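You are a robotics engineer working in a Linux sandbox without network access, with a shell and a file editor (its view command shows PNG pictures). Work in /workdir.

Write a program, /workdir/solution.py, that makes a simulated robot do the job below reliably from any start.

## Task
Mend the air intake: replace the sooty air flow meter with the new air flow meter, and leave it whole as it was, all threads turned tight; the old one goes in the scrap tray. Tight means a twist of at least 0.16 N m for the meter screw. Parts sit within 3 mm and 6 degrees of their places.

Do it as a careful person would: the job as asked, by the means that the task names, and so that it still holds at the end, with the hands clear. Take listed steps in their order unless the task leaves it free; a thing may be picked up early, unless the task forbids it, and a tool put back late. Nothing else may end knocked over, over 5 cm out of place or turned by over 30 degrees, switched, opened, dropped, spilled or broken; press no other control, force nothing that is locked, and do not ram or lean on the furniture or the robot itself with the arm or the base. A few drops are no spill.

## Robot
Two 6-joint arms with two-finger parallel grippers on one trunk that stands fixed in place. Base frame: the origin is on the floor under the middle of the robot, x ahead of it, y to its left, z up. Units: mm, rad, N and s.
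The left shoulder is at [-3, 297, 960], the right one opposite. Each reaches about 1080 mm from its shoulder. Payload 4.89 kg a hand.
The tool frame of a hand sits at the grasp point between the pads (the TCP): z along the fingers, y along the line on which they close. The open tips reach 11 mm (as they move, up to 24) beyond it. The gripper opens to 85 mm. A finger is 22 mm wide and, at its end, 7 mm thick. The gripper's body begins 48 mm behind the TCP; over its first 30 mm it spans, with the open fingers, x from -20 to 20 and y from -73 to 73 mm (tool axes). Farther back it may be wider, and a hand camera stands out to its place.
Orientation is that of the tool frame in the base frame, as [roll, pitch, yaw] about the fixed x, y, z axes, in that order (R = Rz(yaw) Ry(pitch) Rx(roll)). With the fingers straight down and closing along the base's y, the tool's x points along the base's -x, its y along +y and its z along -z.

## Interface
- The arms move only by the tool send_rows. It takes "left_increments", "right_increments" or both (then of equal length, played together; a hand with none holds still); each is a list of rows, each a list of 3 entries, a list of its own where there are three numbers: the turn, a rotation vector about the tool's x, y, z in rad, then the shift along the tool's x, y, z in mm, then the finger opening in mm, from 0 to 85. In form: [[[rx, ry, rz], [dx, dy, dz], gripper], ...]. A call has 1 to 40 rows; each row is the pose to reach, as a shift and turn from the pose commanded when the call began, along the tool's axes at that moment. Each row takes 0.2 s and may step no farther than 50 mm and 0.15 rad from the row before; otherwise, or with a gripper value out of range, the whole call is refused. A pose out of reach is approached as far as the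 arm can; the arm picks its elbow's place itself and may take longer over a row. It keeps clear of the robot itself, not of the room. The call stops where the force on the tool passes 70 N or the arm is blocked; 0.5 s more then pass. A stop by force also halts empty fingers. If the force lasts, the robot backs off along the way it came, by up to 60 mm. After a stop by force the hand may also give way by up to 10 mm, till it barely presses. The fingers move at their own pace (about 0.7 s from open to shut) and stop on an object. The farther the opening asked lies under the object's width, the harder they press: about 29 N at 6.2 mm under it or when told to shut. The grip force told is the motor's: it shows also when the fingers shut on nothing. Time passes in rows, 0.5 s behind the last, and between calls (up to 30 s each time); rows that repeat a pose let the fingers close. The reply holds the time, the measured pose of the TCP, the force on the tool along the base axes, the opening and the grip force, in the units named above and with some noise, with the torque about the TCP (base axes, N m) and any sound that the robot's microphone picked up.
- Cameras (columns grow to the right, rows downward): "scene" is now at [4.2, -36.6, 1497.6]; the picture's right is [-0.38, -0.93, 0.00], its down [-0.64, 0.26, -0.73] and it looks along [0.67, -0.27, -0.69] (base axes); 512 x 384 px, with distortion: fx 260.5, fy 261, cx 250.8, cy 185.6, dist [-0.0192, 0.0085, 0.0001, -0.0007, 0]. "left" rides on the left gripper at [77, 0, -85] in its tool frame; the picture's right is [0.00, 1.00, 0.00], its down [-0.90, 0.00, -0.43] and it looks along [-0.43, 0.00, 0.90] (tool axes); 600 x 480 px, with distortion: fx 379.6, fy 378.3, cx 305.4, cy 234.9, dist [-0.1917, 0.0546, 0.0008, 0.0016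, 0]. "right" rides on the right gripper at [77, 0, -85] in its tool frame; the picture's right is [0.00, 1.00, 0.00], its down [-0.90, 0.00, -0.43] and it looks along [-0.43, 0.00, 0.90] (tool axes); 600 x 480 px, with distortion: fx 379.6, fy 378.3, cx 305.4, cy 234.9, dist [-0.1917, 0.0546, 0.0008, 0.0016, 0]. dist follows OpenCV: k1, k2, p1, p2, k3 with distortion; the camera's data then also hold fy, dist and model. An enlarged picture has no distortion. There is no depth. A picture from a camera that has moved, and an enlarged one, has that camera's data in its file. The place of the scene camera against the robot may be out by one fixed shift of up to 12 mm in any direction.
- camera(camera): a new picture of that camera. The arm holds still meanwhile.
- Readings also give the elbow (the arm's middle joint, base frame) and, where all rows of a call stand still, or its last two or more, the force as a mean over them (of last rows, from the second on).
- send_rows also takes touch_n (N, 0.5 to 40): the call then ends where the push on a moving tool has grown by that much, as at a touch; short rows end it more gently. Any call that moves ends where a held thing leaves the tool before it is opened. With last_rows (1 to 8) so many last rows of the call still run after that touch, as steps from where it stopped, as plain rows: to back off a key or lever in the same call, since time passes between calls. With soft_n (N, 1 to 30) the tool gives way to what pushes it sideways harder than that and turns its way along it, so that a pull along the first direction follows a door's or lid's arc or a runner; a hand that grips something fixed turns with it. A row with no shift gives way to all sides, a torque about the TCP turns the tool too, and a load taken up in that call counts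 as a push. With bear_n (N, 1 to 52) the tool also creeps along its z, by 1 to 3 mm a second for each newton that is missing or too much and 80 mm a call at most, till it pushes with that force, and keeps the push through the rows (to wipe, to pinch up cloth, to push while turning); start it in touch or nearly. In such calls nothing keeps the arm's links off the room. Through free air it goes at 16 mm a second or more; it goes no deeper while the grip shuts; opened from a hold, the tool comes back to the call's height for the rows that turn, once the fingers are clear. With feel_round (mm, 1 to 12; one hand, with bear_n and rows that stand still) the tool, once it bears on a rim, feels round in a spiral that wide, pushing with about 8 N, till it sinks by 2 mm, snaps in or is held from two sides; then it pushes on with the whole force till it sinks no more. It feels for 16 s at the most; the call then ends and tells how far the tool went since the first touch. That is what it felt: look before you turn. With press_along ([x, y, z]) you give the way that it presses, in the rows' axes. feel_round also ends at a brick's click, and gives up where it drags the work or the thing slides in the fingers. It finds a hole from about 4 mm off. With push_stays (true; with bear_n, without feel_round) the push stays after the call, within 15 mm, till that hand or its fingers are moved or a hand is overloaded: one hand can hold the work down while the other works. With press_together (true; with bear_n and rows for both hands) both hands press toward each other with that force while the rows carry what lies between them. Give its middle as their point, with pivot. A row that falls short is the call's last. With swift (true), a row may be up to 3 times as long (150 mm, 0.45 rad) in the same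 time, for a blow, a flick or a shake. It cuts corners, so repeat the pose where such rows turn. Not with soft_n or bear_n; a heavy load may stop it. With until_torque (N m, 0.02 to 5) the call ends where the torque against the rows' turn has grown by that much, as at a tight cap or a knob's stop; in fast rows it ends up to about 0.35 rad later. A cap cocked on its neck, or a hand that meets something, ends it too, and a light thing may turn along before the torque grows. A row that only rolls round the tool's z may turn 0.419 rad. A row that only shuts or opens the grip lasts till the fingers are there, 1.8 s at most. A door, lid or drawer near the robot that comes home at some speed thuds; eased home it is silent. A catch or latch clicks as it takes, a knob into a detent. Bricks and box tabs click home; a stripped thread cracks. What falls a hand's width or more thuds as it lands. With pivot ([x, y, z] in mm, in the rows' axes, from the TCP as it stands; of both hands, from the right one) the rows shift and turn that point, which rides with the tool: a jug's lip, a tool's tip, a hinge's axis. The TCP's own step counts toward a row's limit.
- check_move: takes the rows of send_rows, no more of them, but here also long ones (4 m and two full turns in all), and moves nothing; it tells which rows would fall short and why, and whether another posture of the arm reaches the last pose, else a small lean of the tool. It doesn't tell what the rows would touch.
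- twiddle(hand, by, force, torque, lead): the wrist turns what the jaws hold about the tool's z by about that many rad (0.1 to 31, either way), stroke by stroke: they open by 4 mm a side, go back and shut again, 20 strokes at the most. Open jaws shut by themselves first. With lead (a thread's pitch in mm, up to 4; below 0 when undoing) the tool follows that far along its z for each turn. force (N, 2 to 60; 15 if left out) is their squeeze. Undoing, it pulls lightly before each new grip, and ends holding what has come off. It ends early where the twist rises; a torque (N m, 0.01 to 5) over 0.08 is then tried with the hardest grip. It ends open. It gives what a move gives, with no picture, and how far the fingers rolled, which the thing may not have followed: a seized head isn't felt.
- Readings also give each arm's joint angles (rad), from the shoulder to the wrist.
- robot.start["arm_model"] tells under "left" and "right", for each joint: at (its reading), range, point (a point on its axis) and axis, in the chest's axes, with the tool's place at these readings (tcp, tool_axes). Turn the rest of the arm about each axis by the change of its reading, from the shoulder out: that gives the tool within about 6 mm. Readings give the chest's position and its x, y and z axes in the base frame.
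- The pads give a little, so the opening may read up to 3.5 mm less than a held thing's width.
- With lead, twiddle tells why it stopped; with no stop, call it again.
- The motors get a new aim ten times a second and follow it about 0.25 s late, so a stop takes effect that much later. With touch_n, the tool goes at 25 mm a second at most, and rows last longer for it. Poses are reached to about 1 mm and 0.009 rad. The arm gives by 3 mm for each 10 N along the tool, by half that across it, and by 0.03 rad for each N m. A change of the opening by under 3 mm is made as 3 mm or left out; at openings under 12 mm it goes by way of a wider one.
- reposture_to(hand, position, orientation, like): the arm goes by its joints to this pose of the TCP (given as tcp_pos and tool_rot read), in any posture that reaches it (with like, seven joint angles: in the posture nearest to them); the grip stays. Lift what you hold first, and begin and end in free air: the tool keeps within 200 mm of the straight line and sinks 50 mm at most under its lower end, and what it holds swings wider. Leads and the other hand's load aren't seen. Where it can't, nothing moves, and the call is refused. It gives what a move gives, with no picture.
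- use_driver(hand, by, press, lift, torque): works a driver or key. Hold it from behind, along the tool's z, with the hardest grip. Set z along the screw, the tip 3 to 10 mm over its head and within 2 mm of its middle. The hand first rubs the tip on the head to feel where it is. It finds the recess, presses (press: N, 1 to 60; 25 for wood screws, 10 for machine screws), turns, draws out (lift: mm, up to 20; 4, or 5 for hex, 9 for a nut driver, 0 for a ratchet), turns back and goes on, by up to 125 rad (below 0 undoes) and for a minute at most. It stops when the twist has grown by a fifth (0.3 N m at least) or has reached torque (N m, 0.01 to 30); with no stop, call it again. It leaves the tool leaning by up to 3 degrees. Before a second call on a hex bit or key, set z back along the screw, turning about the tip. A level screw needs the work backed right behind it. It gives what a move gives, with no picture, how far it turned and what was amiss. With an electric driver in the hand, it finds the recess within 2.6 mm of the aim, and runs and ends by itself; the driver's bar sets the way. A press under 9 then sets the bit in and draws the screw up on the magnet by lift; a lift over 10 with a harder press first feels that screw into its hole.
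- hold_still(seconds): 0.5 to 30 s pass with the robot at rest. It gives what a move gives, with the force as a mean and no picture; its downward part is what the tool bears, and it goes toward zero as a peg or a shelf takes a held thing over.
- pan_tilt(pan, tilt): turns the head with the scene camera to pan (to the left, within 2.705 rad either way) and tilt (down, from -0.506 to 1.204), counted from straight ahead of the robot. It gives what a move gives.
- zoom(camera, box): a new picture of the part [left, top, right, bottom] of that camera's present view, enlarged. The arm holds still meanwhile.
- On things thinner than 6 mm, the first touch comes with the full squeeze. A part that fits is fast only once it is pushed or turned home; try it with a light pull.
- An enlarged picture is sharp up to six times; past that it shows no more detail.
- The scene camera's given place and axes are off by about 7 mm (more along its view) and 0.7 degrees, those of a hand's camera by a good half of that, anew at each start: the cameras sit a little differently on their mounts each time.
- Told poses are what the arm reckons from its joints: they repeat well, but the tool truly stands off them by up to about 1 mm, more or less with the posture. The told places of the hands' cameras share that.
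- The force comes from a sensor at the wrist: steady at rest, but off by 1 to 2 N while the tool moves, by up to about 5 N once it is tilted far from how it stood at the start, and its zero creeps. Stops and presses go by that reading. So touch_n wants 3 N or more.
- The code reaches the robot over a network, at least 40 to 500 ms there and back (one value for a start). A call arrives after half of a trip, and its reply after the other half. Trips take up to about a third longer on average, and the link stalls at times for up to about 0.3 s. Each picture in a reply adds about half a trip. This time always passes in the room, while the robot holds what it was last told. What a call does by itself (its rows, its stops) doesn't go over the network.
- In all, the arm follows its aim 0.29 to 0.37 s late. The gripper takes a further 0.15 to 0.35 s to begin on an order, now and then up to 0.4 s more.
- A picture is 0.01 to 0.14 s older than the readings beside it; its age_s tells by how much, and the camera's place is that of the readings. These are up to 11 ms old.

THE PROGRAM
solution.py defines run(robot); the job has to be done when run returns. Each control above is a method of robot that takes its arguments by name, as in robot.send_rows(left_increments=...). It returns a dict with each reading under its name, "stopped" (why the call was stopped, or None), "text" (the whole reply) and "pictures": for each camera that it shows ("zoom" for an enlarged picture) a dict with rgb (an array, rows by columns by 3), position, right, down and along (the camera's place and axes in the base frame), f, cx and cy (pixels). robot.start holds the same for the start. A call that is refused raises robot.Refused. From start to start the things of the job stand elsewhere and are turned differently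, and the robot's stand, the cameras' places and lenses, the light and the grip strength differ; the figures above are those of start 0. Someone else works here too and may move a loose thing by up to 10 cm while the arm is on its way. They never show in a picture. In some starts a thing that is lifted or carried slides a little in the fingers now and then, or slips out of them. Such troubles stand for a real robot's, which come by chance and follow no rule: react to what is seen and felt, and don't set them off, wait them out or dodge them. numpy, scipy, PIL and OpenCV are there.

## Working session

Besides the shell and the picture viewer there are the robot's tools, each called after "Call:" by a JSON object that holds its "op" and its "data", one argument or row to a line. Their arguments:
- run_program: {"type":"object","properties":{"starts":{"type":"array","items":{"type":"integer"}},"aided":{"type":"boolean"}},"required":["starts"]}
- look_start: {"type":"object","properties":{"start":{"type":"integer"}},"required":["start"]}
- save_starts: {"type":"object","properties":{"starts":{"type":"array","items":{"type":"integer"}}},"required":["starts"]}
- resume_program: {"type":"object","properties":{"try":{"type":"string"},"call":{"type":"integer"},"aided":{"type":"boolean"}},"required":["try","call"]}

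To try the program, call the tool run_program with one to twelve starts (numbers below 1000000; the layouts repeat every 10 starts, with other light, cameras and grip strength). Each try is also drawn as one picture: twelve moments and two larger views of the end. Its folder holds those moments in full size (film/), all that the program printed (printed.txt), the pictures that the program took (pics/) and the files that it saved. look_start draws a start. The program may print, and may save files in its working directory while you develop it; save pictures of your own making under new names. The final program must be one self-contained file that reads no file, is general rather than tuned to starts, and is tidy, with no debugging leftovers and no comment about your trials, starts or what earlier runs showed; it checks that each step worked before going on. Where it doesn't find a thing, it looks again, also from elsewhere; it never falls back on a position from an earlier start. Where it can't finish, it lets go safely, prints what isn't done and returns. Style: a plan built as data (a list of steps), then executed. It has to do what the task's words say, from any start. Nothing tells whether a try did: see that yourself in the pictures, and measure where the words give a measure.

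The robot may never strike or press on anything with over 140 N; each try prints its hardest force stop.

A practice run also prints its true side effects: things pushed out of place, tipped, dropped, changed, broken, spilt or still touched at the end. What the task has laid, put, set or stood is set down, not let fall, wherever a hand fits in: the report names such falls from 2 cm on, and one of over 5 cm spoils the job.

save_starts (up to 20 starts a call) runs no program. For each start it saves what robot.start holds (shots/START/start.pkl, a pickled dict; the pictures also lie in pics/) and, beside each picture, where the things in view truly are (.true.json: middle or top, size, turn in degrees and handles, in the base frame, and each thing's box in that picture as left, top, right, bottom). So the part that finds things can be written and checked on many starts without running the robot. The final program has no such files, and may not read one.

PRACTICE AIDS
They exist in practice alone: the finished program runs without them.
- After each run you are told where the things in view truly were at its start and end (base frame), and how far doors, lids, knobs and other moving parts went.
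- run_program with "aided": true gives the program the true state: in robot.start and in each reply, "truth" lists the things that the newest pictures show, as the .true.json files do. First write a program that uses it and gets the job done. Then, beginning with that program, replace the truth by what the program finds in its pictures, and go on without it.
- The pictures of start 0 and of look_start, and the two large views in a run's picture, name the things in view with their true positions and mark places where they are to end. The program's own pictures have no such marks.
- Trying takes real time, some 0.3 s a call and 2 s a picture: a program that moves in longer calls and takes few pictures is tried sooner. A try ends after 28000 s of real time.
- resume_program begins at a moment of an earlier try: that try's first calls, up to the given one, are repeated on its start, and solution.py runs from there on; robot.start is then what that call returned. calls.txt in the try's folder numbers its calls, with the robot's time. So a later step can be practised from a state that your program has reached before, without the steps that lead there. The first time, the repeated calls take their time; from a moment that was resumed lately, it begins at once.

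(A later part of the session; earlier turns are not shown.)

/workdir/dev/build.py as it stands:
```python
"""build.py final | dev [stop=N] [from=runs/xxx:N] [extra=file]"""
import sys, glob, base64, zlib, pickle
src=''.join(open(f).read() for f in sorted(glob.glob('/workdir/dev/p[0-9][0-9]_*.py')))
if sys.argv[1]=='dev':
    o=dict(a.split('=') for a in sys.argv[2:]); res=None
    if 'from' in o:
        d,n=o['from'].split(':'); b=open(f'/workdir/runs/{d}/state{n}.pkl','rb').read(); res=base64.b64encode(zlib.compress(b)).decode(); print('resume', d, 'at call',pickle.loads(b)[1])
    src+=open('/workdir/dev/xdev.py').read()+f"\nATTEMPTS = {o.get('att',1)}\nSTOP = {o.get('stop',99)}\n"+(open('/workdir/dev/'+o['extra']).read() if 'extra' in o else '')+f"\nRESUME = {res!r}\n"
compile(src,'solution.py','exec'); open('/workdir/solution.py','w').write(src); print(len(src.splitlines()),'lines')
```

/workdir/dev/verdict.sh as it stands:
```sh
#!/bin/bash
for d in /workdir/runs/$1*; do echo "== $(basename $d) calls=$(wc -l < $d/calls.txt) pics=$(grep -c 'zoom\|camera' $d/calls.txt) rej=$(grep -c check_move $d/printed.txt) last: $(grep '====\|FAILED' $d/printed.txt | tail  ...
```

Call:
{"op": "run_program", "data": {
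  "starts": [242,243,245],
  "aided": true
}}

```text
start 242: the program ran to its end; ended at 123 s after 85 calls; force stops 0; side effects: none; picture: runs/059_start242/film.png
truly, at the start (base frame, mm): new air flow meter middle [893.0, 50.0, 755.0], turned -134.0 degrees; meter screw middle [893.0, -223.0, 837.0], turned -45.0 degrees; sooty air flow meter middle [887.0, -195.0, 822.0], turned -45.0 degrees; scrap tray top [966.0, -405.0, 744.0], turned -33.0 degrees; meter stand middle [772.0, 24.0, 765.0], turned -38.0 degrees
truly, at the end (base frame, mm): new air flow meter middle [654.0, -85.0, 754.0], turned -60.0 degrees; meter screw middle [893.0, -223.0, 837.0], turned -45.0 degrees; sooty air flow meter middle [887.0, -195.0, 822.0], turned -45.0 degrees; scrap tray top [966.0, -405.0, 744.0], turned -33.0 degrees
0.   0. ] m=[ 0.   -0.01  0.01] w=49.6 q5=-0.19 
[  81  119.0] feel [P([672.4  -75.5  915.65] y-150.7 t179.7), 20.00, 5.00] -> 0.25 r p=[672.1 -75.6 915.4] f=[ 0.3  0.1 -0.6] m=[0.   0.05 0.  ] w=49.6 q5=-0.19 
Not done: stand the new meter in the meter stand; choose where to pass the driver; bring the left hand there; fetch the driver; undo the first screw; undo the second screw; park the first screw in the new meter; park the second screw in the new meter; stand the old meter in the meter stand; park the first screw in the old meter; park the second screw in the old meter; push the new meter home; set the first screw in the new meter; set the second screw in the new meter; drive the first screw tight; drive the second screw tight; lay the old meter in the scrap tray.
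[  85  123.1] end
                                                                                                                                                                                                                                                                                                                                                                                                                                                                                                                                                                                                                                                                                                                                                                                                                                                                                                                                                                                                                                                                                                                                                                                                                                                                                                                                                                                                                                                                                                                                                                                                                                                                                                                                                                    .

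start 243: the program ran to its end; ended at 321 s after 200 calls; force stops 0; side effects: none; picture: runs/059_start243/film.png
truly, at the start (base frame, mm): new air flow meter middle [646.0, -178.0, 757.0], turned -123.0 degrees; meter screw middle [858.0, -258.0, 837.0], turned -45.0 degrees; sooty air flow meter middle [851.0, -230.0, 822.0], turned -45.0 degrees; scrap tray top [923.0, -430.0, 744.0], turned -59.0 degrees; meter stand middle [653.0, -57.0, 765.0], turned -34.0 degrees
truly, at the end (base frame, mm): new air flow meter middle [629.0, -89.0, 777.0], turned 120.0 degrees; meter screw middle [834.0, -212.0, 839.0], turned 138.0 degrees; meter screw middle [858.0, -258.0, 837.0], turned -45.0 degrees; sooty air flow meter middle [851.0, -230.0, 822.0], turned -45.0 degrees; scrap tray top [923.0, -430.0, 744.0], turned -59.0 degrees
3.5  847.6] f=[0.8 0.3 0.1] m=[0.   0.07 0.  ] w=27.3 q5=-0.29 
[ 189  305.4]   grip [41.30] -> 41.10 r p=[1035.8 -313.5  847.6] f=[ 1.   0.2 -0.3] m=[0.   0.09 0.  ] w=41.1 q5=-0.29 
[ 190  307.1] let_go [] -> None  
[ 196  313.8] find_near [driver] -> P([1038.3  -312.7   744.05] y16.5 t0.2)  
[ 196  313.8]      shares [0.85]
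Not done: undo the first screw; undo the second screw; park the first screw in the new meter; park the second screw in the new meter; stand the old meter in the meter stand; park the first screw in the old meter; park the second screw in the old meter; push the new meter home; set the first screw in the new meter; set the second screw in the new meter; drive the first screw tight; drive the second screw tight; lay the old meter in the scrap tray.
[ 200  321.0] end
                                                                                                                                                                                                                                                                                                                                                                                                                                                                                                                                                                                                                                                                                                                                                                                                                                                                                                                                                                                                                                                                                                                                                                                                                                                                                                                                                                                                                                                                                                                                                                                                                                                                                                                                                                    .

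start 245: the program ran to its end; ended at 536 s after 258 calls; force stops 0; side effects: none; picture: runs/059_start245/film.png
truly, at the start (base frame, mm): new air flow meter middle [517.0, -116.0, 757.0], turned -26.0 degrees; meter screw middle [799.0, -248.0, 837.0], turned -45.0 degrees; meter screw middle [822.0, -294.0, 837.0], turned -45.0 degrees; sooty air flow meter middle [816.0, -265.0, 822.0], turned -45.0 degrees; scrap tray top [902.0, -478.0, 744.0], turned -45.0 degrees; meter stand middle [626.0, -110.0, 765.0], turned -45.0 degrees
truly, at the end (base frame, mm): new air flow meter middle [602.0, -139.0, 777.0], turned -165.0 degrees; meter screw middle [822.0, -293.0, 842.0], turned -143.0 degrees; sooty air flow meter middle [816.0, -265.0, 822.0], turned -45.0 degrees; scrap tray top [902.0, -478.0, 744.0], turned -45.0 degrees
t165.0), 5.00, 2.50] -> 8.21 r p=[1006.6 -365.5  847.4] f=[ 0.5 -0.6  1.5] m=[0.08 0.01 0.02] w=26.8 q5=0.39 
[ 247  518.4]   grip [40.80] -> 40.80 r p=[1006.6 -365.5  847.5] f=[ 0.5 -0.7  0.7] m=[0.12 0.09 0.02] w=40.8 q5=0.38 
[ 248  520.3] let_go [] -> None  
[ 254  527.6] find_near [driver] -> P([1009.71 -366.88  745.29] y-28.3 t0.1)  
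[ 254  527.6]      shares [0.9]
Not done: park the first screw in the new meter; park the second screw in the new meter; stand the old meter in the meter stand; park the first screw in the old meter; park the second screw in the old meter; push the new meter home; set the first screw in the new meter; set the second screw in the new meter; drive the first screw tight; drive the second screw tight; lay the old meter in the scrap tray.
[ 258  535.9] end
                                                                                                                                                                                                                                                                                                                                                                                                                                                                                                                                                                                                                                                                                                                                                                                                                                                                                                                                                                                                                                                                                                                                                                                                                                                                                                                                                                                                                                                                                                                                                                                                                                                                                                                                                                    .
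```

```bash
cd /workdir/dev; python3 build.py dev att=30
```

```text
2709 lines
```

Call:
{"op": "run_program", "data": {
  "starts": [132,133,134,135,136,137,138,139,140,141,142,147]
}}

```text
start 132: the program ran to its end; ended at 1214 s after 597 calls; force stops 0; side effects: none; picture: runs/060_start132/film.png
truly, at the start (base frame, mm): new air flow meter middle [893.0, 50.0, 755.0], turned -134.0 degrees; meter screw middle [893.0, -223.0, 837.0], turned -45.0 degrees; sooty air flow meter middle [887.0, -195.0, 822.0], turned -45.0 degrees; scrap tray top [966.0, -405.0, 744.0], turned -33.0 degrees; meter stand middle [772.0, 24.0, 765.0], turned -38.0 degrees
truly, at the end (base frame, mm): new air flow meter middle [887.0, -195.0, 822.0], turned -45.0 degrees; meter screw middle [893.0, -223.0, 838.0], turned 159.0 degrees; sooty air flow meter middle [966.0, -405.0, 758.0], turned 61.0 degrees; scrap tray top [966.0, -405.0, 744.0], turned -33.0 degrees
ace_for_load  -> P([ 957.55 -400.2   767.46] y60.0 t68.3)  
[ 586 1193.5] still_stands [tray] -> True  
[ 587 1199.2]      stop: stopped in row 24 (right hand): the force on the tool changed by as much as was asked; the commanded pose now lies on the row's line, as far along as the tool g
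[ 587 1199.2] feel [P([ 932.88 -385.95  780.53] y-30.0 t141.7), 5.00, 2.50] -> 9.29 r p=[ 933.9 -385.7  789.8] f=[1.4 1.4 0.9] m=[-0.21  0.05 -0.21] w=28.0 q5=-2.75 
[ 588 1200.9]   grip [42.00] -> 41.60 r p=[ 933.9 -385.7  789.8] f=[1.1 1.4 0.1] m=[-0.16  0.07 -0.2 ] w=41.6 q5=-2.75 
[ 589 1202.7] let_go [] -> None  
[ 592 1206.5]   find_standing [tray] -> P([ 966.65 -405.67  740.53] y147.6 t0.0)  
[ 593 1206.5] tray_holds_meter [] -> True  
[ 593 1206.5] ==== 21 take the hands clear
[ 597 1213.7] end
                                                                                                                                                                                                                                                                                                                                                                                                                                                                                                                                                                                                                                                                                                                                                                                                                                                                                                                                                                                                                                                                                                                                                                                                                                                                                                                                                                                                                                                                                                                                                                                                                                                                                                                                                                    .

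start 133: the program ran to its end; ended at 1204 s after 571 calls; force stops 0; side effects: none; picture: runs/060_start133/film.png
truly, at the start (base frame, mm): new air flow meter middle [646.0, -178.0, 757.0], turned -123.0 degrees; meter screw middle [834.0, -212.0, 837.0], turned -45.0 degrees; meter screw middle [858.0, -258.0, 837.0], turned -45.0 degrees; sooty air flow meter middle [851.0, -230.0, 822.0], turned -45.0 degrees; scrap tray top [923.0, -430.0, 744.0], turned -59.0 degrees; meter stand middle [653.0, -57.0, 765.0], turned -34.0 degrees
truly, at the end (base frame, mm): new air flow meter middle [851.0, -230.0, 822.0], turned -45.0 degrees; meter screw middle [834.0, -212.0, 838.0], turned -114.0 degrees; meter screw middle [858.0, -258.0, 837.0], turned -137.0 degrees; sooty air flow meter middle [923.0, -427.0, 758.0], turned 120.0 degrees; scrap tray top [923.0, -430.0, 744.0], turned -59.0 degrees
for_load  -> P([ 913.7  -433.16  767.04] y120.0 t68.3)  
[ 560 1183.7] still_stands [tray] -> True  
[ 561 1189.5]      stop: stopped in row 23 (right hand): the force on the tool changed by as much as was asked; the commanded pose now lies on the row's line, as far along as the tool g
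[ 561 1189.5] feel [P([ 891.91 -445.73  782.88] y30.0 t156.7), 5.00, 2.50] -> 9.52 r p=[ 891.7 -445.7  792.4] f=[-0.1  0.3  3.2] m=[-0.2   0.1  -0.06] w=28.0 q5=2.38 
[ 562 1190.9]   grip [42.00] -> 41.60 r p=[ 891.6 -445.7  792.4] f=[-0.3  0.4  2.1] m=[-0.18  0.1  -0.05] w=41.6 q5=2.38 
[ 563 1192.8] let_go [] -> None  
[ 566 1195.8]   find_standing [tray] -> P([ 923.27 -429.79  740.11] y120.6 t0.0)  
[ 567 1195.8] tray_holds_meter [] -> True  
[ 567 1195.8] ==== 21 take the hands clear
[ 571 1203.8] end
                                                                                                                                                                                                                                                                                                                                                                                                                                                                                                                                                                                                                                                                                                                                                                                                                                                                                                                                                                                                                                                                                                                                                                                                                                                                                                                                                                                                                                                                                                                                                                                                                                                                                                                                                                    .

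start 134: the program ran to its end; ended at 1259 s after 590 calls; force stops 0; side effects: none; picture: runs/060_start134/film.png
truly, at the start (base frame, mm): new air flow meter middle [706.0, -135.0, 757.0], turned 83.0 degrees; meter screw middle [834.0, -212.0, 837.0], turned -45.0 degrees; meter screw middle [858.0, -258.0, 837.0], turned -45.0 degrees; sooty air flow meter middle [851.0, -230.0, 822.0], turned -45.0 degrees; scrap tray top [953.0, -499.0, 744.0], turned -49.0 degrees; meter stand middle [661.0, -74.0, 765.0], turned -45.0 degrees
truly, at the end (base frame, mm): new air flow meter middle [851.0, -230.0, 822.0], turned -45.0 degrees; meter screw middle [834.0, -212.0, 838.0], turned -156.0 degrees; meter screw middle [858.0, -258.0, 837.0], turned -163.0 degrees; sooty air flow meter middle [954.0, -499.0, 758.0], turned 30.0 degrees; scrap tray top [953.0, -499.0, 744.0], turned -49.0 degrees
_for_load  -> P([ 948.46 -489.54  766.86] y30.0 t68.3)  
[ 579 1238.3] still_stands [tray] -> True  
[ 580 1244.0]      stop: stopped in row 24 (right hand): the force on the tool changed by as much as was asked; the commanded pose now lies on the row's line, as far along as the tool g
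[ 580 1244.0] feel [P([ 934.27 -464.95  779.1 ] y-60.0 t141.7), 5.00, 2.50] -> 9.10 r p=[ 934.8 -465.   788.2] f=[ 0.7 -1.1  0.6] m=[ 0.03 -0.02  0.01] w=28.0 q5=-2.27 
[ 581 1245.5]   grip [42.00] -> 42.00 r p=[ 934.7 -465.   788.2] f=[ 0.6 -1.2 -0.3] m=[0.08 0.01 0.01] w=42.0 q5=-2.27 
[ 582 1247.5] let_go [] -> None  
[ 585 1250.7]   find_standing [tray] -> P([ 953.38 -498.71  739.94] y131.0 t0.0)  
[ 586 1250.7] tray_holds_meter [] -> True  
[ 586 1250.7] ==== 21 take the hands clear
[ 590 1258.5] end
                                                                                                                                                                                                                                                                                                                                                                                                                                                                                                                                                                                                                                                                                                                                                                                                                                                                                                                                                                                                                                                                                                                                                                                                                                                                                                                                                                                                                                                                                                                                                                                                                                                                                                                                                                    .

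start 135: the program ran to its end; ended at 1043 s after 545 calls; force stops 0; side effects: none; picture: runs/060_start135/film.png
truly, at the start (base frame, mm): new air flow meter middle [517.0, -116.0, 757.0], turned -26.0 degrees; meter screw middle [799.0, -248.0, 837.0], turned -45.0 degrees; meter screw middle [822.0, -294.0, 837.0], turned -45.0 degrees; sooty air flow meter middle [816.0, -265.0, 822.0], turned -45.0 degrees; scrap tray top [902.0, -478.0, 744.0], turned -45.0 degrees; meter stand middle [626.0, -110.0, 765.0], turned -45.0 degrees
truly, at the end (base frame, mm): new air flow meter middle [816.0, -265.0, 822.0], turned -45.0 degrees; meter screw middle [799.0, -248.0, 838.0], turned -160.0 degrees; meter screw middle [822.0, -294.0, 838.0], turned -167.0 degrees; sooty air flow meter middle [902.0, -479.0, 758.0], turned 60.0 degrees; scrap tray top [902.0, -478.0, 744.0], turned -45.0 degrees
ace_for_load  -> P([ 893.21 -474.26  767.99] y60.0 t68.3)  
[ 534 1024.5] still_stands [tray] -> True  
[ 535 1030.1]      stop: stopped in row 24 (right hand): the force on the tool changed by as much as was asked; the commanded pose now lies on the row's line, as far along as the tool g
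[ 535 1030.1] feel [P([ 869.29 -460.45  781.02] y-30.0 t141.7), 5.00, 2.50] -> 8.48 r p=[ 869.1 -460.1  789.5] f=[0.8 0.9 3.9] m=[-0.02  0.25 -0.09] w=28.1 q5=-2.83 
[ 536 1031.5]   grip [42.10] -> 42.10 r p=[ 868.4 -460.   789.5] f=[0.5 0.9 2.2] m=[ 0.02  0.23 -0.07] w=42.1 q5=-2.83 
[ 537 1033.3] let_go [] -> None  
[ 540 1036.2]   find_standing [tray] -> P([ 902.71 -478.78  741.07] y135.0 t0.0)  
[ 541 1036.2] tray_holds_meter [] -> True  
[ 541 1036.2] ==== 21 take the hands clear
[ 545 1043.3] end
                                                                                                                                                                                                                                                                                                                                                                                                                                                                                                                                                                                                                                                                                                                                                                                                                                                                                                                                                                                                                                                                                                                                                                                                                                                                                                                                                                                                                                                                                                                                                                                                                                                                                                                                                                    .

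start 136: the program ran to its end; ended at 1174 s after 569 calls; force stops 0; side effects: none; picture: runs/060_start136/film.png
truly, at the start (base frame, mm): new air flow meter middle [571.0, -18.0, 757.0], turned -1.0 degrees; meter screw middle [799.0, -248.0, 837.0], turned -45.0 degrees; meter screw middle [822.0, -294.0, 837.0], turned -45.0 degrees; sooty air flow meter middle [816.0, -265.0, 822.0], turned -45.0 degrees; scrap tray top [985.0, -486.0, 744.0], turned -10.0 degrees; meter stand middle [626.0, -110.0, 765.0], turned -45.0 degrees; leaflet middle [911.0, 22.0, 873.0], turned -35.0 degrees
truly, at the end (base frame, mm): new air flow meter middle [816.0, -265.0, 822.0], turned -45.0 degrees; meter screw middle [799.0, -248.0, 838.0], turned -144.0 degrees; meter screw middle [822.0, -294.0, 838.0], turned -119.0 degrees; sooty air flow meter middle [985.0, -484.0, 758.0], turned 89.0 degrees; scrap tray top [985.0, -486.0, 744.0], turned -10.0 degrees
_for_load  -> P([ 975.34 -484.28  767.8 ] y90.0 t68.3)  
[ 558 1152.3] still_stands [tray] -> True  
[ 559 1158.2]      stop: stopped in row 24 (right hand): the force on the tool changed by as much as was asked; the commanded pose now lies on the row's line, as far along as the tool g
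[ 559 1158.2] feel [P([ 946.77 -484.28  781.1 ] y-0.0 t141.7), 5.00, 2.50] -> 7.41 r p=[ 947.3 -483.8  788.5] f=[ 1.8  0.5 -0.1] m=[-0.04  0.11 -0.09] w=27.9 q5=2.93 
[ 560 1159.6]   grip [41.90] -> 41.60 r p=[ 947.2 -483.9  788.5] f=[ 1.6  0.6 -0.8] m=[-0.08  0.13 -0.09] w=41.6 q5=2.93 
[ 561 1161.4] let_go [] -> None  
[ 564 1166.1]   find_standing [tray] -> P([ 985.81 -488.98  740.88] y-10.4 t0.0)  
[ 565 1166.1] tray_holds_meter [] -> True  
[ 565 1166.1] ==== 21 take the hands clear
[ 569 1174.0] end
                                                                                                                                                                                                                                                                                                                                                                                                                                                                                                                                                                                                                                                                                                                                                                                                                                                                                                                                                                                                                                                                                                                                                                                                                                                                                                                                                                                                                                                                                                                                                                                                                                                                                                                                                                    .

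start 137: the program ran to its end; ended at 1174 s after 552 calls; force stops 0; side effects: none; picture: runs/060_start137/film.png
truly, at the start (base frame, mm): new air flow meter middle [667.0, -105.0, 757.0], turned -103.0 degrees; meter screw middle [870.0, -177.0, 837.0], turned -45.0 degrees; sooty air flow meter middle [887.0, -195.0, 822.0], turned -45.0 degrees; scrap tray top [973.0, -417.0, 744.0], turned -37.0 degrees; meter stand middle [726.0, -33.0, 765.0], turned -72.0 degrees
truly, at the end (base frame, mm): new air flow meter middle [887.0, -195.0, 822.0], turned -45.0 degrees; meter screw middle [893.0, -223.0, 838.0], turned -123.0 degrees; sooty air flow meter middle [973.0, -416.0, 758.0], turned 60.0 degrees; scrap tray top [973.0, -417.0, 744.0], turned -37.0 degrees
_for_load  -> P([ 964.53 -410.33  766.85] y60.0 t68.3)  
[ 541 1152.5] still_stands [tray] -> True  
[ 542 1158.2]      stop: stopped in row 23 (right hand): the force on the tool changed by as much as was asked; the commanded pose now lies on the row's line, as far along as the tool g
[ 542 1158.2] feel [P([ 940.23 -396.3   779.15] y-30.0 t141.7), 5.00, 2.50] -> 8.95 r p=[ 940.3 -396.5  788.1] f=[0.4 0.3 0.9] m=[-0.05  0.03  0.02] w=28.1 q5=-2.76 
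[ 543 1159.7]   grip [42.10] -> 42.00 r p=[ 940.2 -396.5  788. ] f=[-0.1  0.2  0.1] m=[-0.03  0.06  0.05] w=42.0 q5=-2.76 
[ 544 1161.5] let_go [] -> None  
[ 547 1165.6]   find_standing [tray] -> P([ 973.21 -416.37  739.93] y142.8 t0.0)  
[ 548 1165.6] tray_holds_meter [] -> True  
[ 548 1165.6] ==== 21 take the hands clear
[ 552 1173.7] end
                                                                                                                                                                                                                                                                                                                                                                                                                                                                                                                                                                                                                                                                                                                                                                                                                                                                                                                                                                                                                                                                                                                                                                                                                                                                                                                                                                                                                                                                                                                                                                                                                                                                                                                                                                    .

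start 138: the program ran to its end; ended at 1088 s after 545 calls; force stops 0; side effects: none; picture: runs/060_start138/film.png
truly, at the start (base frame, mm): new air flow meter middle [627.0, 10.0, 776.0], turned 152.0 degrees; meter screw middle [799.0, -248.0, 837.0], turned -45.0 degrees; meter screw middle [822.0, -294.0, 837.0], turned -45.0 degrees; sooty air flow meter middle [816.0, -265.0, 822.0], turned -45.0 degrees; scrap tray top [1005.0, -469.0, 744.0], turned -43.0 degrees; meter stand middle [655.0, -33.0, 765.0], turned -50.0 degrees
truly, at the end (base frame, mm): new air flow meter middle [816.0, -265.0, 822.0], turned -45.0 degrees; meter screw middle [799.0, -248.0, 838.0], turned -126.0 degrees; meter screw middle [822.0, -294.0, 838.0], turned -120.0 degrees; sooty air flow meter middle [1007.0, -469.0, 758.0], turned 60.0 degrees; scrap tray top [1005.0, -469.0, 744.0], turned -43.0 degrees
r_load  -> P([ 997.88 -463.6   767.53] y60.0 t68.3)  
[ 534 1067.8] still_stands [tray] -> True  
[ 535 1073.3]      stop: stopped in row 23 (right hand): the force on the tool changed by as much as was asked; the commanded pose now lies on the row's line, as far along as the tool g
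[ 535 1073.3] feel [P([ 973.77 -449.68  779.89] y-30.0 t141.7), 5.00, 2.50] -> 8.81 r p=[ 973.7 -449.8  788.7] f=[ 3.6 -0.4  3.5] m=[ 0.14  0.53 -0.07] w=27.9 q5=-2.81 
[ 536 1074.7]   grip [41.90] -> 42.00 r p=[ 973.7 -449.8  788.7] f=[ 3.2 -0.2  2.6] m=[ 0.14  0.54 -0.07] w=42.0 q5=-2.81 
[ 537 1076.5] let_go [] -> None  
[ 540 1080.5]   find_standing [tray] -> P([1006.52 -468.69  740.6 ] y136.6 t0.0)  
[ 541 1080.5] tray_holds_meter [] -> True  
[ 541 1080.5] ==== 21 take the hands clear
[ 545 1087.8] end
                                                                                                                                                                                                                                                                                                                                                                                                                                                                                                                                                                                                                                                                                                                                                                                                                                                                                                                                                                                                                                                                                                                                                                                                                                                                                                                                                                                                                                                                                                                                                                                                                                                                                                                                                                    .

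start 139: the program ran to its end; ended at 1211 s after 660 calls; force stops 0; side effects: none; picture: runs/060_start139/film.png
truly, at the start (base frame, mm): new air flow meter middle [609.0, -209.0, 757.0], turned -41.0 degrees; meter screw middle [799.0, -248.0, 837.0], turned -45.0 degrees; sooty air flow meter middle [816.0, -265.0, 822.0], turned -45.0 degrees; scrap tray top [906.0, -483.0, 744.0], turned -63.0 degrees; meter stand middle [626.0, -110.0, 765.0], turned -45.0 degrees
truly, at the end (base frame, mm): new air flow meter middle [816.0, -265.0, 822.0], turned -45.0 degrees; meter screw middle [799.0, -248.0, 838.0], turned -161.0 degrees; meter screw middle [822.0, -294.0, 838.0], turned 162.0 degrees; sooty air flow meter middle [907.0, -485.0, 758.0], turned 30.0 degrees; scrap tray top [906.0, -483.0, 744.0], turned -63.0 degrees
r_load  -> P([ 900.98 -473.76  767.6 ] y30.0 t68.3)  
[ 649 1193.1] still_stands [tray] -> True  
[ 650 1198.4]      stop: stopped in row 23 (right hand): the force on the tool changed by as much as was asked; the commanded pose now lies on the row's line, as far along as the tool g
[ 650 1198.4] feel [P([ 888.12 -451.48  783.2 ] y-60.0 t156.7), 5.00, 2.50] -> 7.90 r p=[ 888.6 -451.7  791.1] f=[-0.1  0.2  1.2] m=[ 0.03 -0.06  0.02] w=28.1 q5=-2.25 
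[ 651 1199.7]   grip [42.10] -> 42.90 r p=[ 888.7 -451.7  791.1] f=[-0.2  0.   0.5] m=[ 0.03 -0.04  0.01] w=42.9 q5=-2.25 
[ 652 1201.4] let_go [] -> None  
[ 655 1203.5]   find_standing [tray] -> P([ 905.99 -483.33  740.68] y116.6 t0.0)  
[ 656 1203.5] tray_holds_meter [] -> True  
[ 656 1203.5] ==== 21 take the hands clear
[ 660 1210.8] end
                                                                                                                                                                                                                                                                                                                                                                                                                                                                                                                                                                                                                                                                                                                                                                                                                                                                                                                                                                                                                                                                                                                                                                                                                                                                                                                                                                                                                                                                                                                                                                                                                                                                                                                                                                    .

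start 140: the program ran to its end; ended at 1189 s after 568 calls; force stops 0; side effects: none; picture: runs/060_start140/film.png
truly, at the start (base frame, mm): new air flow meter middle [630.0, -183.0, 777.0], turned 97.0 degrees; meter screw middle [799.0, -248.0, 837.0], turned -45.0 degrees; meter screw middle [822.0, -294.0, 837.0], turned -45.0 degrees; sooty air flow meter middle [816.0, -265.0, 822.0], turned -45.0 degrees; scrap tray top [926.0, -513.0, 744.0], turned -47.0 degrees; meter stand middle [615.0, -119.0, 765.0], turned -34.0 degrees; leaflet middle [929.0, -25.0, 873.0], turned -29.0 degrees
truly, at the end (base frame, mm): new air flow meter middle [816.0, -265.0, 822.0], turned -45.0 degrees; meter screw middle [799.0, -248.0, 838.0], turned -163.0 degrees; meter screw middle [822.0, -294.0, 838.0], turned -174.0 degrees; sooty air flow meter middle [926.0, -513.0, 758.0], turned 59.0 degrees; scrap tray top [926.0, -513.0, 744.0], turned -47.0 degrees
r_load  -> P([ 916.26 -507.54  767.75] y60.0 t68.3)  
[ 557 1167.2] still_stands [tray] -> True  
[ 558 1173.0]      stop: stopped in row 23 (right hand): the force on the tool changed by as much as was asked; the commanded pose now lies on the row's line, as far along as the tool g
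[ 558 1173.0] feel [P([ 891.63 -493.32  780.7 ] y-30.0 t141.7), 5.00, 2.50] -> 8.71 r p=[ 892.4 -492.9  789.4] f=[ 1.  -0.5 -0.9] m=[-0.05 -0.14  0.02] w=28.1 q5=-2.88 
[ 559 1174.9]   grip [42.10] -> 42.00 r p=[ 892.3 -492.9  789.4] f=[ 0.7 -0.7 -2.1] m=[-0.03 -0.11  0.04] w=42.0 q5=-2.88 
[ 560 1176.8] let_go [] -> None  
[ 563 1180.1]   find_standing [tray] -> P([ 926.01 -513.61  740.82] y132.9 t0.0)  
[ 564 1180.1] tray_holds_meter [] -> True  
[ 564 1180.1] ==== 21 take the hands clear
[ 568 1188.7] end
                                                                                                                                                                                                                                                                                                                                                                                                                                                                                                                                                                                                                                                                                                                                                                                                                                                                                                                                                                                                                                                                                                                                                                                                                                                                                                                                                                                                                                                                                                                                                                                                                                                                                                                                                                    .

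start 141: the program ran to its end; ended at 1140 s after 643 calls; force stops 0; side effects: none; picture: runs/060_start141/film.png
truly, at the start (base frame, mm): new air flow meter middle [713.0, -68.0, 776.0], turned -2.0 degrees; meter screw middle [799.0, -248.0, 837.0], turned -45.0 degrees; meter screw middle [822.0, -294.0, 837.0], turned -45.0 degrees; sooty air flow meter middle [816.0, -265.0, 822.0], turned -45.0 degrees; scrap tray top [931.0, -511.0, 744.0], turned -71.0 degrees; meter stand middle [663.0, -60.0, 765.0], turned -20.0 degrees
truly, at the end (base frame, mm): new air flow meter middle [816.0, -265.0, 822.0], turned -45.0 degrees; meter screw middle [799.0, -248.0, 838.0], turned -123.0 degrees; meter screw middle [822.0, -294.0, 838.0], turned -125.0 degrees; sooty air flow meter middle [929.0, -512.0, 758.0], turned 30.0 degrees; scrap tray top [931.0, -511.0, 744.0], turned -71.0 degrees
r_load  -> P([ 926.   -502.6   767.39] y30.0 t68.3)  
[ 632 1122.3] still_stands [tray] -> True  
[ 633 1127.7]      stop: stopped in row 23 (right hand): the force on the tool changed by as much as was asked; the commanded pose now lies on the row's line, as far along as the tool g
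[ 633 1127.7] feel [P([ 912.1  -478.53  780.23] y-60.0 t141.7), 5.00, 2.50] -> 9.18 r p=[ 911.4 -478.9  789.4] f=[-0.7  1.7  3.6] m=[ 0.01 -0.01  0.05] w=28.1 q5=-2.29 
[ 634 1128.8]   grip [42.10] -> 42.00 r p=[ 911.3 -478.9  789.3] f=[-0.8  1.7  2.7] m=[ 0.   -0.02  0.05] w=42.0 q5=-2.29 
[ 635 1130.5] let_go [] -> None  
[ 638 1132.9]   find_standing [tray] -> P([ 930.93 -511.67  740.46] y108.5 t0.0)  
[ 639 1132.9] tray_holds_meter [] -> True  
[ 639 1132.9] ==== 21 take the hands clear
[ 643 1139.8] end
                                                                                                                                                                                                                                                                                                                                                                                                                                                                                                                                                                                                                                                                                                                                                                                                                                                                                                                                                                                                                                                                                                                                                                                                                                                                                                                                                                                                                                                                                                                                                                                                                                                                                                                                                                    .

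start 142: the program ran to its end; ended at 1090 s after 562 calls; force stops 0; side effects: none; picture: runs/060_start142/film.png
truly, at the start (base frame, mm): new air flow meter middle [893.0, 50.0, 755.0], turned -134.0 degrees; meter screw middle [893.0, -223.0, 837.0], turned -45.0 degrees; sooty air flow meter middle [887.0, -195.0, 822.0], turned -45.0 degrees; scrap tray top [966.0, -405.0, 744.0], turned -33.0 degrees; meter stand middle [772.0, 24.0, 765.0], turned -38.0 degrees
truly, at the end (base frame, mm): new air flow meter middle [887.0, -195.0, 822.0], turned -45.0 degrees; meter screw middle [893.0, -223.0, 838.0], turned 170.0 degrees; sooty air flow meter middle [967.0, -404.0, 758.0], turned 60.0 degrees; scrap tray top [966.0, -405.0, 744.0], turned -33.0 degrees
_for_load  -> P([ 957.99 -398.21  768.11] y60.0 t68.3)  
[ 551 1071.1] still_stands [tray] -> True  
[ 552 1076.5]      stop: stopped in row 23 (right hand): the force on the tool changed by as much as was asked; the commanded pose now lies on the row's line, as far along as the tool g
[ 552 1076.5] feel [P([ 934.2  -384.47  781.71] y-30.0 t141.7), 5.00, 2.50] -> 9.10 r p=[ 934.9 -383.8  790.8] f=[ 1.1 -0.1  0.2] m=[ 0.01  0.05 -0.01] w=28.1 q5=-2.75 
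[ 553 1077.6]   grip [42.10] -> 42.20 r p=[ 934.9 -383.8  790.8] f=[ 0.6 -0.3 -0.3] m=[0.02 0.07 0.01] w=42.2 q5=-2.75 
[ 554 1079.3] let_go [] -> None  
[ 557 1083.0]   find_standing [tray] -> P([ 966.41 -404.26  741.19] y147.1 t0.0)  
[ 558 1083.0] tray_holds_meter [] -> True  
[ 558 1083.0] ==== 21 take the hands clear
[ 562 1089.7] end
                                                                                                                                                                                                                                                                                                                                                                                                                                                                                                                                                                                                                                                                                                                                                                                                                                                                                                                                                                                                                                                                                                                                                                                                                                                                                                                                                                                                                                                                                                                                                                                                                                                                                                                                                                    .

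start 147: the program ran to its end; ended at 1133 s after 538 calls; force stops 0; side effects: none; picture: runs/060_start147/film.png
truly, at the start (base frame, mm): new air flow meter middle [667.0, -105.0, 757.0], turned -103.0 degrees; meter screw middle [870.0, -177.0, 837.0], turned -45.0 degrees; meter screw middle [893.0, -223.0, 837.0], turned -45.0 degrees; sooty air flow meter middle [887.0, -195.0, 822.0], turned -45.0 degrees; scrap tray top [973.0, -417.0, 744.0], turned -37.0 degrees; meter stand middle [726.0, -33.0, 765.0], turned -72.0 degrees
truly, at the end (base frame, mm): new air flow meter middle [887.0, -194.0, 822.0], turned -45.0 degrees; meter screw middle [870.0, -177.0, 838.0], turned -122.0 degrees; meter screw middle [893.0, -223.0, 838.0], turned -126.0 degrees; sooty air flow meter middle [974.0, -417.0, 758.0], turned 60.0 degrees; scrap tray top [973.0, -417.0, 744.0], turned -37.0 degrees
r_load  -> P([ 964.9  -411.15  767.44] y60.0 t68.3)  
[ 527 1113.2] still_stands [tray] -> True  
[ 528 1118.9]      stop: stopped in row 24 (right hand): the force on the tool changed by as much as was asked; the commanded pose now lies on the row's line, as far along as the tool g
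[ 528 1118.9] feel [P([ 940.64 -397.15  780.69] y-30.0 t141.7), 5.00, 2.50] -> 7.82 r p=[ 940.1 -397.4  788.5] f=[-0.5  0.9 -0.4] m=[-0.2  -0.18 -0.02] w=28.1 q5=-2.75 
[ 529 1120.3]   grip [42.10] -> 41.40 r p=[ 940.1 -397.4  788.5] f=[-1.1  1.1 -1.5] m=[-0.19 -0.18 -0.02] w=41.4 q5=-2.75 
[ 530 1122.1] let_go [] -> None  
[ 533 1126.2]   find_standing [tray] -> P([ 973.57 -416.05  740.51] y143.0 t0.0)  
[ 534 1126.2] tray_holds_meter [] -> True  
[ 534 1126.2] ==== 21 take the hands clear
[ 538 1133.3] end
                                                                                                                                                                                                                                                                                                                                                                                                                                                                                                                                                                                                                                                                                                                                                                                                                                                                                                                                                                                                                                                                                                                                                                                                                                                                                                                                                                                                                                                                                                                                                                                                                                                                                                                                                                    .
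```

```bash
cd /workdir; dev/verdict.sh 060 8 | grep -v '^ *1 *\.$'
```

```text
== 060_start132 calls=597 pics=143 rej=3 last: ==== 21 take the hands clear
      1 stand the new meter in the meter stand: the new meter is no longer where it was
      1 Screw 1 is down and holds against 0.74 N m.
      1 Screw 2 is down and holds against 0.45 N m.
      1                                                                                                                                                                   
   tighten True m=-0.14  0.13  0.74;   tighten True m=-0.12  0.09  0.45; h=10.15  h=9.27 
== 060_start133 calls=571 pics=136 rej=0 last: ==== 21 take the hands clear
      1 Screw 1 is down and holds against 0.39 N m.
      1 Screw 2 is down and holds against 0.60 N m.
      1                                                                                                                                                                   
   tighten True m=-0.04  0.04  0.39;   tighten True m=-0.03  0.13  0.6 ; h=9.91  h=9.50 
== 060_start134 calls=590 pics=140 rej=0 last: ==== 21 take the hands clear
      1 stand the new meter in the meter stand: the hand cannot get at the new meter
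      1 Screw 1 is down and holds against 0.79 N m.
      1 Screw 2 is down and holds against 0.74 N m.
      1                                                                                                                                                                   
   tighten True m=0.01 0.23 0.79;   tighten True m=0.06 0.22 0.74; h=10.17  h=10.25 
== 060_start135 calls=545 pics=133 rej=0 last: ==== 21 take the hands clear
      1 Screw 1 is down and holds against 0.27 N m.
      1 Screw 2 is down and holds against 0.27 N m.
      1                                                                                                                                                                   
   tighten True m=-0.05  0.15  0.27;   tighten True m=-0.07  0.08  0.27; h=10.59  h=10.44 
== 060_start136 calls=569 pics=136 rej=1 last: ==== 21 take the hands clear
      1 Screw 1 is down and holds against 0.65 N m.
      1 Screw 2 is down and holds against 0.27 N m.
      1                                                                                                                                                                   
   tighten True m=-0.07  0.22  0.65;   tighten True m=0.04 0.16 0.27; h=9.52  h=10.41 
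== 060_start137 calls=552 pics=133 rej=3 last: ==== 21 take the hands clear
      1 Screw 1 is down and holds against 0.33 N m.
      1 Screw 2 is down and holds against 0.38 N m.
      1                                                                                                                                                                   
   tighten True m=-0.1   0.08  0.33;   tighten True m=-0.1   0.1   0.38; h=9.66  h=10.20 
== 060_start138 calls=545 pics=132 rej=0 last: ==== 21 take the hands clear
      1 Screw 1 is down and holds against 0.28 N m.
      1 Screw 2 is down and holds against 0.31 N m.
      1                                                                                                                                                                   
   tighten True m=-0.01  0.18  0.28;   tighten True m=-0.05  0.05  0.31; h=9.73  h=9.80 
== 060_start139 calls=660 pics=146 rej=4 last: ==== 21 take the hands clear
      1 undo the second screw: the driver slipped out of the fingers
      1 park the first screw in the new meter: the screw does not go into the ear
      1 Screw 1 is down and holds against 0.56 N m.
      1 Screw 2 is down and holds against 0.41 N m.
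      1                                                                                                                                                                   
   tighten True m=0.11 0.09 0.56;   tighten True m=0.11 0.05 0.41; h=9.29  h=9.65 
== 060_start140 calls=568 pics=139 rej=0 last: ==== 21 take the hands clear
      1 drive the first screw tight: the driver does not turn the screw down
      1 Screw 1 is down and holds against 0.79 N m.
      1 Screw 2 is down and holds against 0.59 N m.
      1                                                                                                                                                                   
   tighten True m=0.   0.1  0.79;   tighten True m=-0.03  0.18  0.59; h=10.20  h=9.72 
== 060_start141 calls=643 pics=167 rej=3 last: ==== 21 take the hands clear
      1 Screw 1 is down and holds against 0.69 N m.
      1 Screw 2 is down and holds against 0.49 N m.
      1                                                                                                                                                                   
   tighten True m=-0.01  0.15  0.69;   tighten True m=0.02 0.04 0.49; h=9.81  h=9.88 
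== 060_start142 calls=562 pics=133 rej=3 last: ==== 21 take the hands clear
      1 Screw 1 is down and holds against 0.32 N m.
      1 Screw 2 is down and holds against 0.43 N m.
      1                                                                                                                                                                   
   tighten True m=0.02 0.2  0.32;   tighten True m=0.01 0.23 0.43; h=8.31  h=8.86 
== 060_start147 calls=538 pics=130 rej=3 last: ==== 21 take the hands clear
      1 Screw 1 is down and holds against 0.25 N m.
      1 Screw 2 is down and holds against 0.25 N m.
      1                                                                                                                                                                   
   tighten True m=0.05 0.17 0.25;   tighten True m=0.09 0.06 0.25; h=9.66  h=10.20 
```

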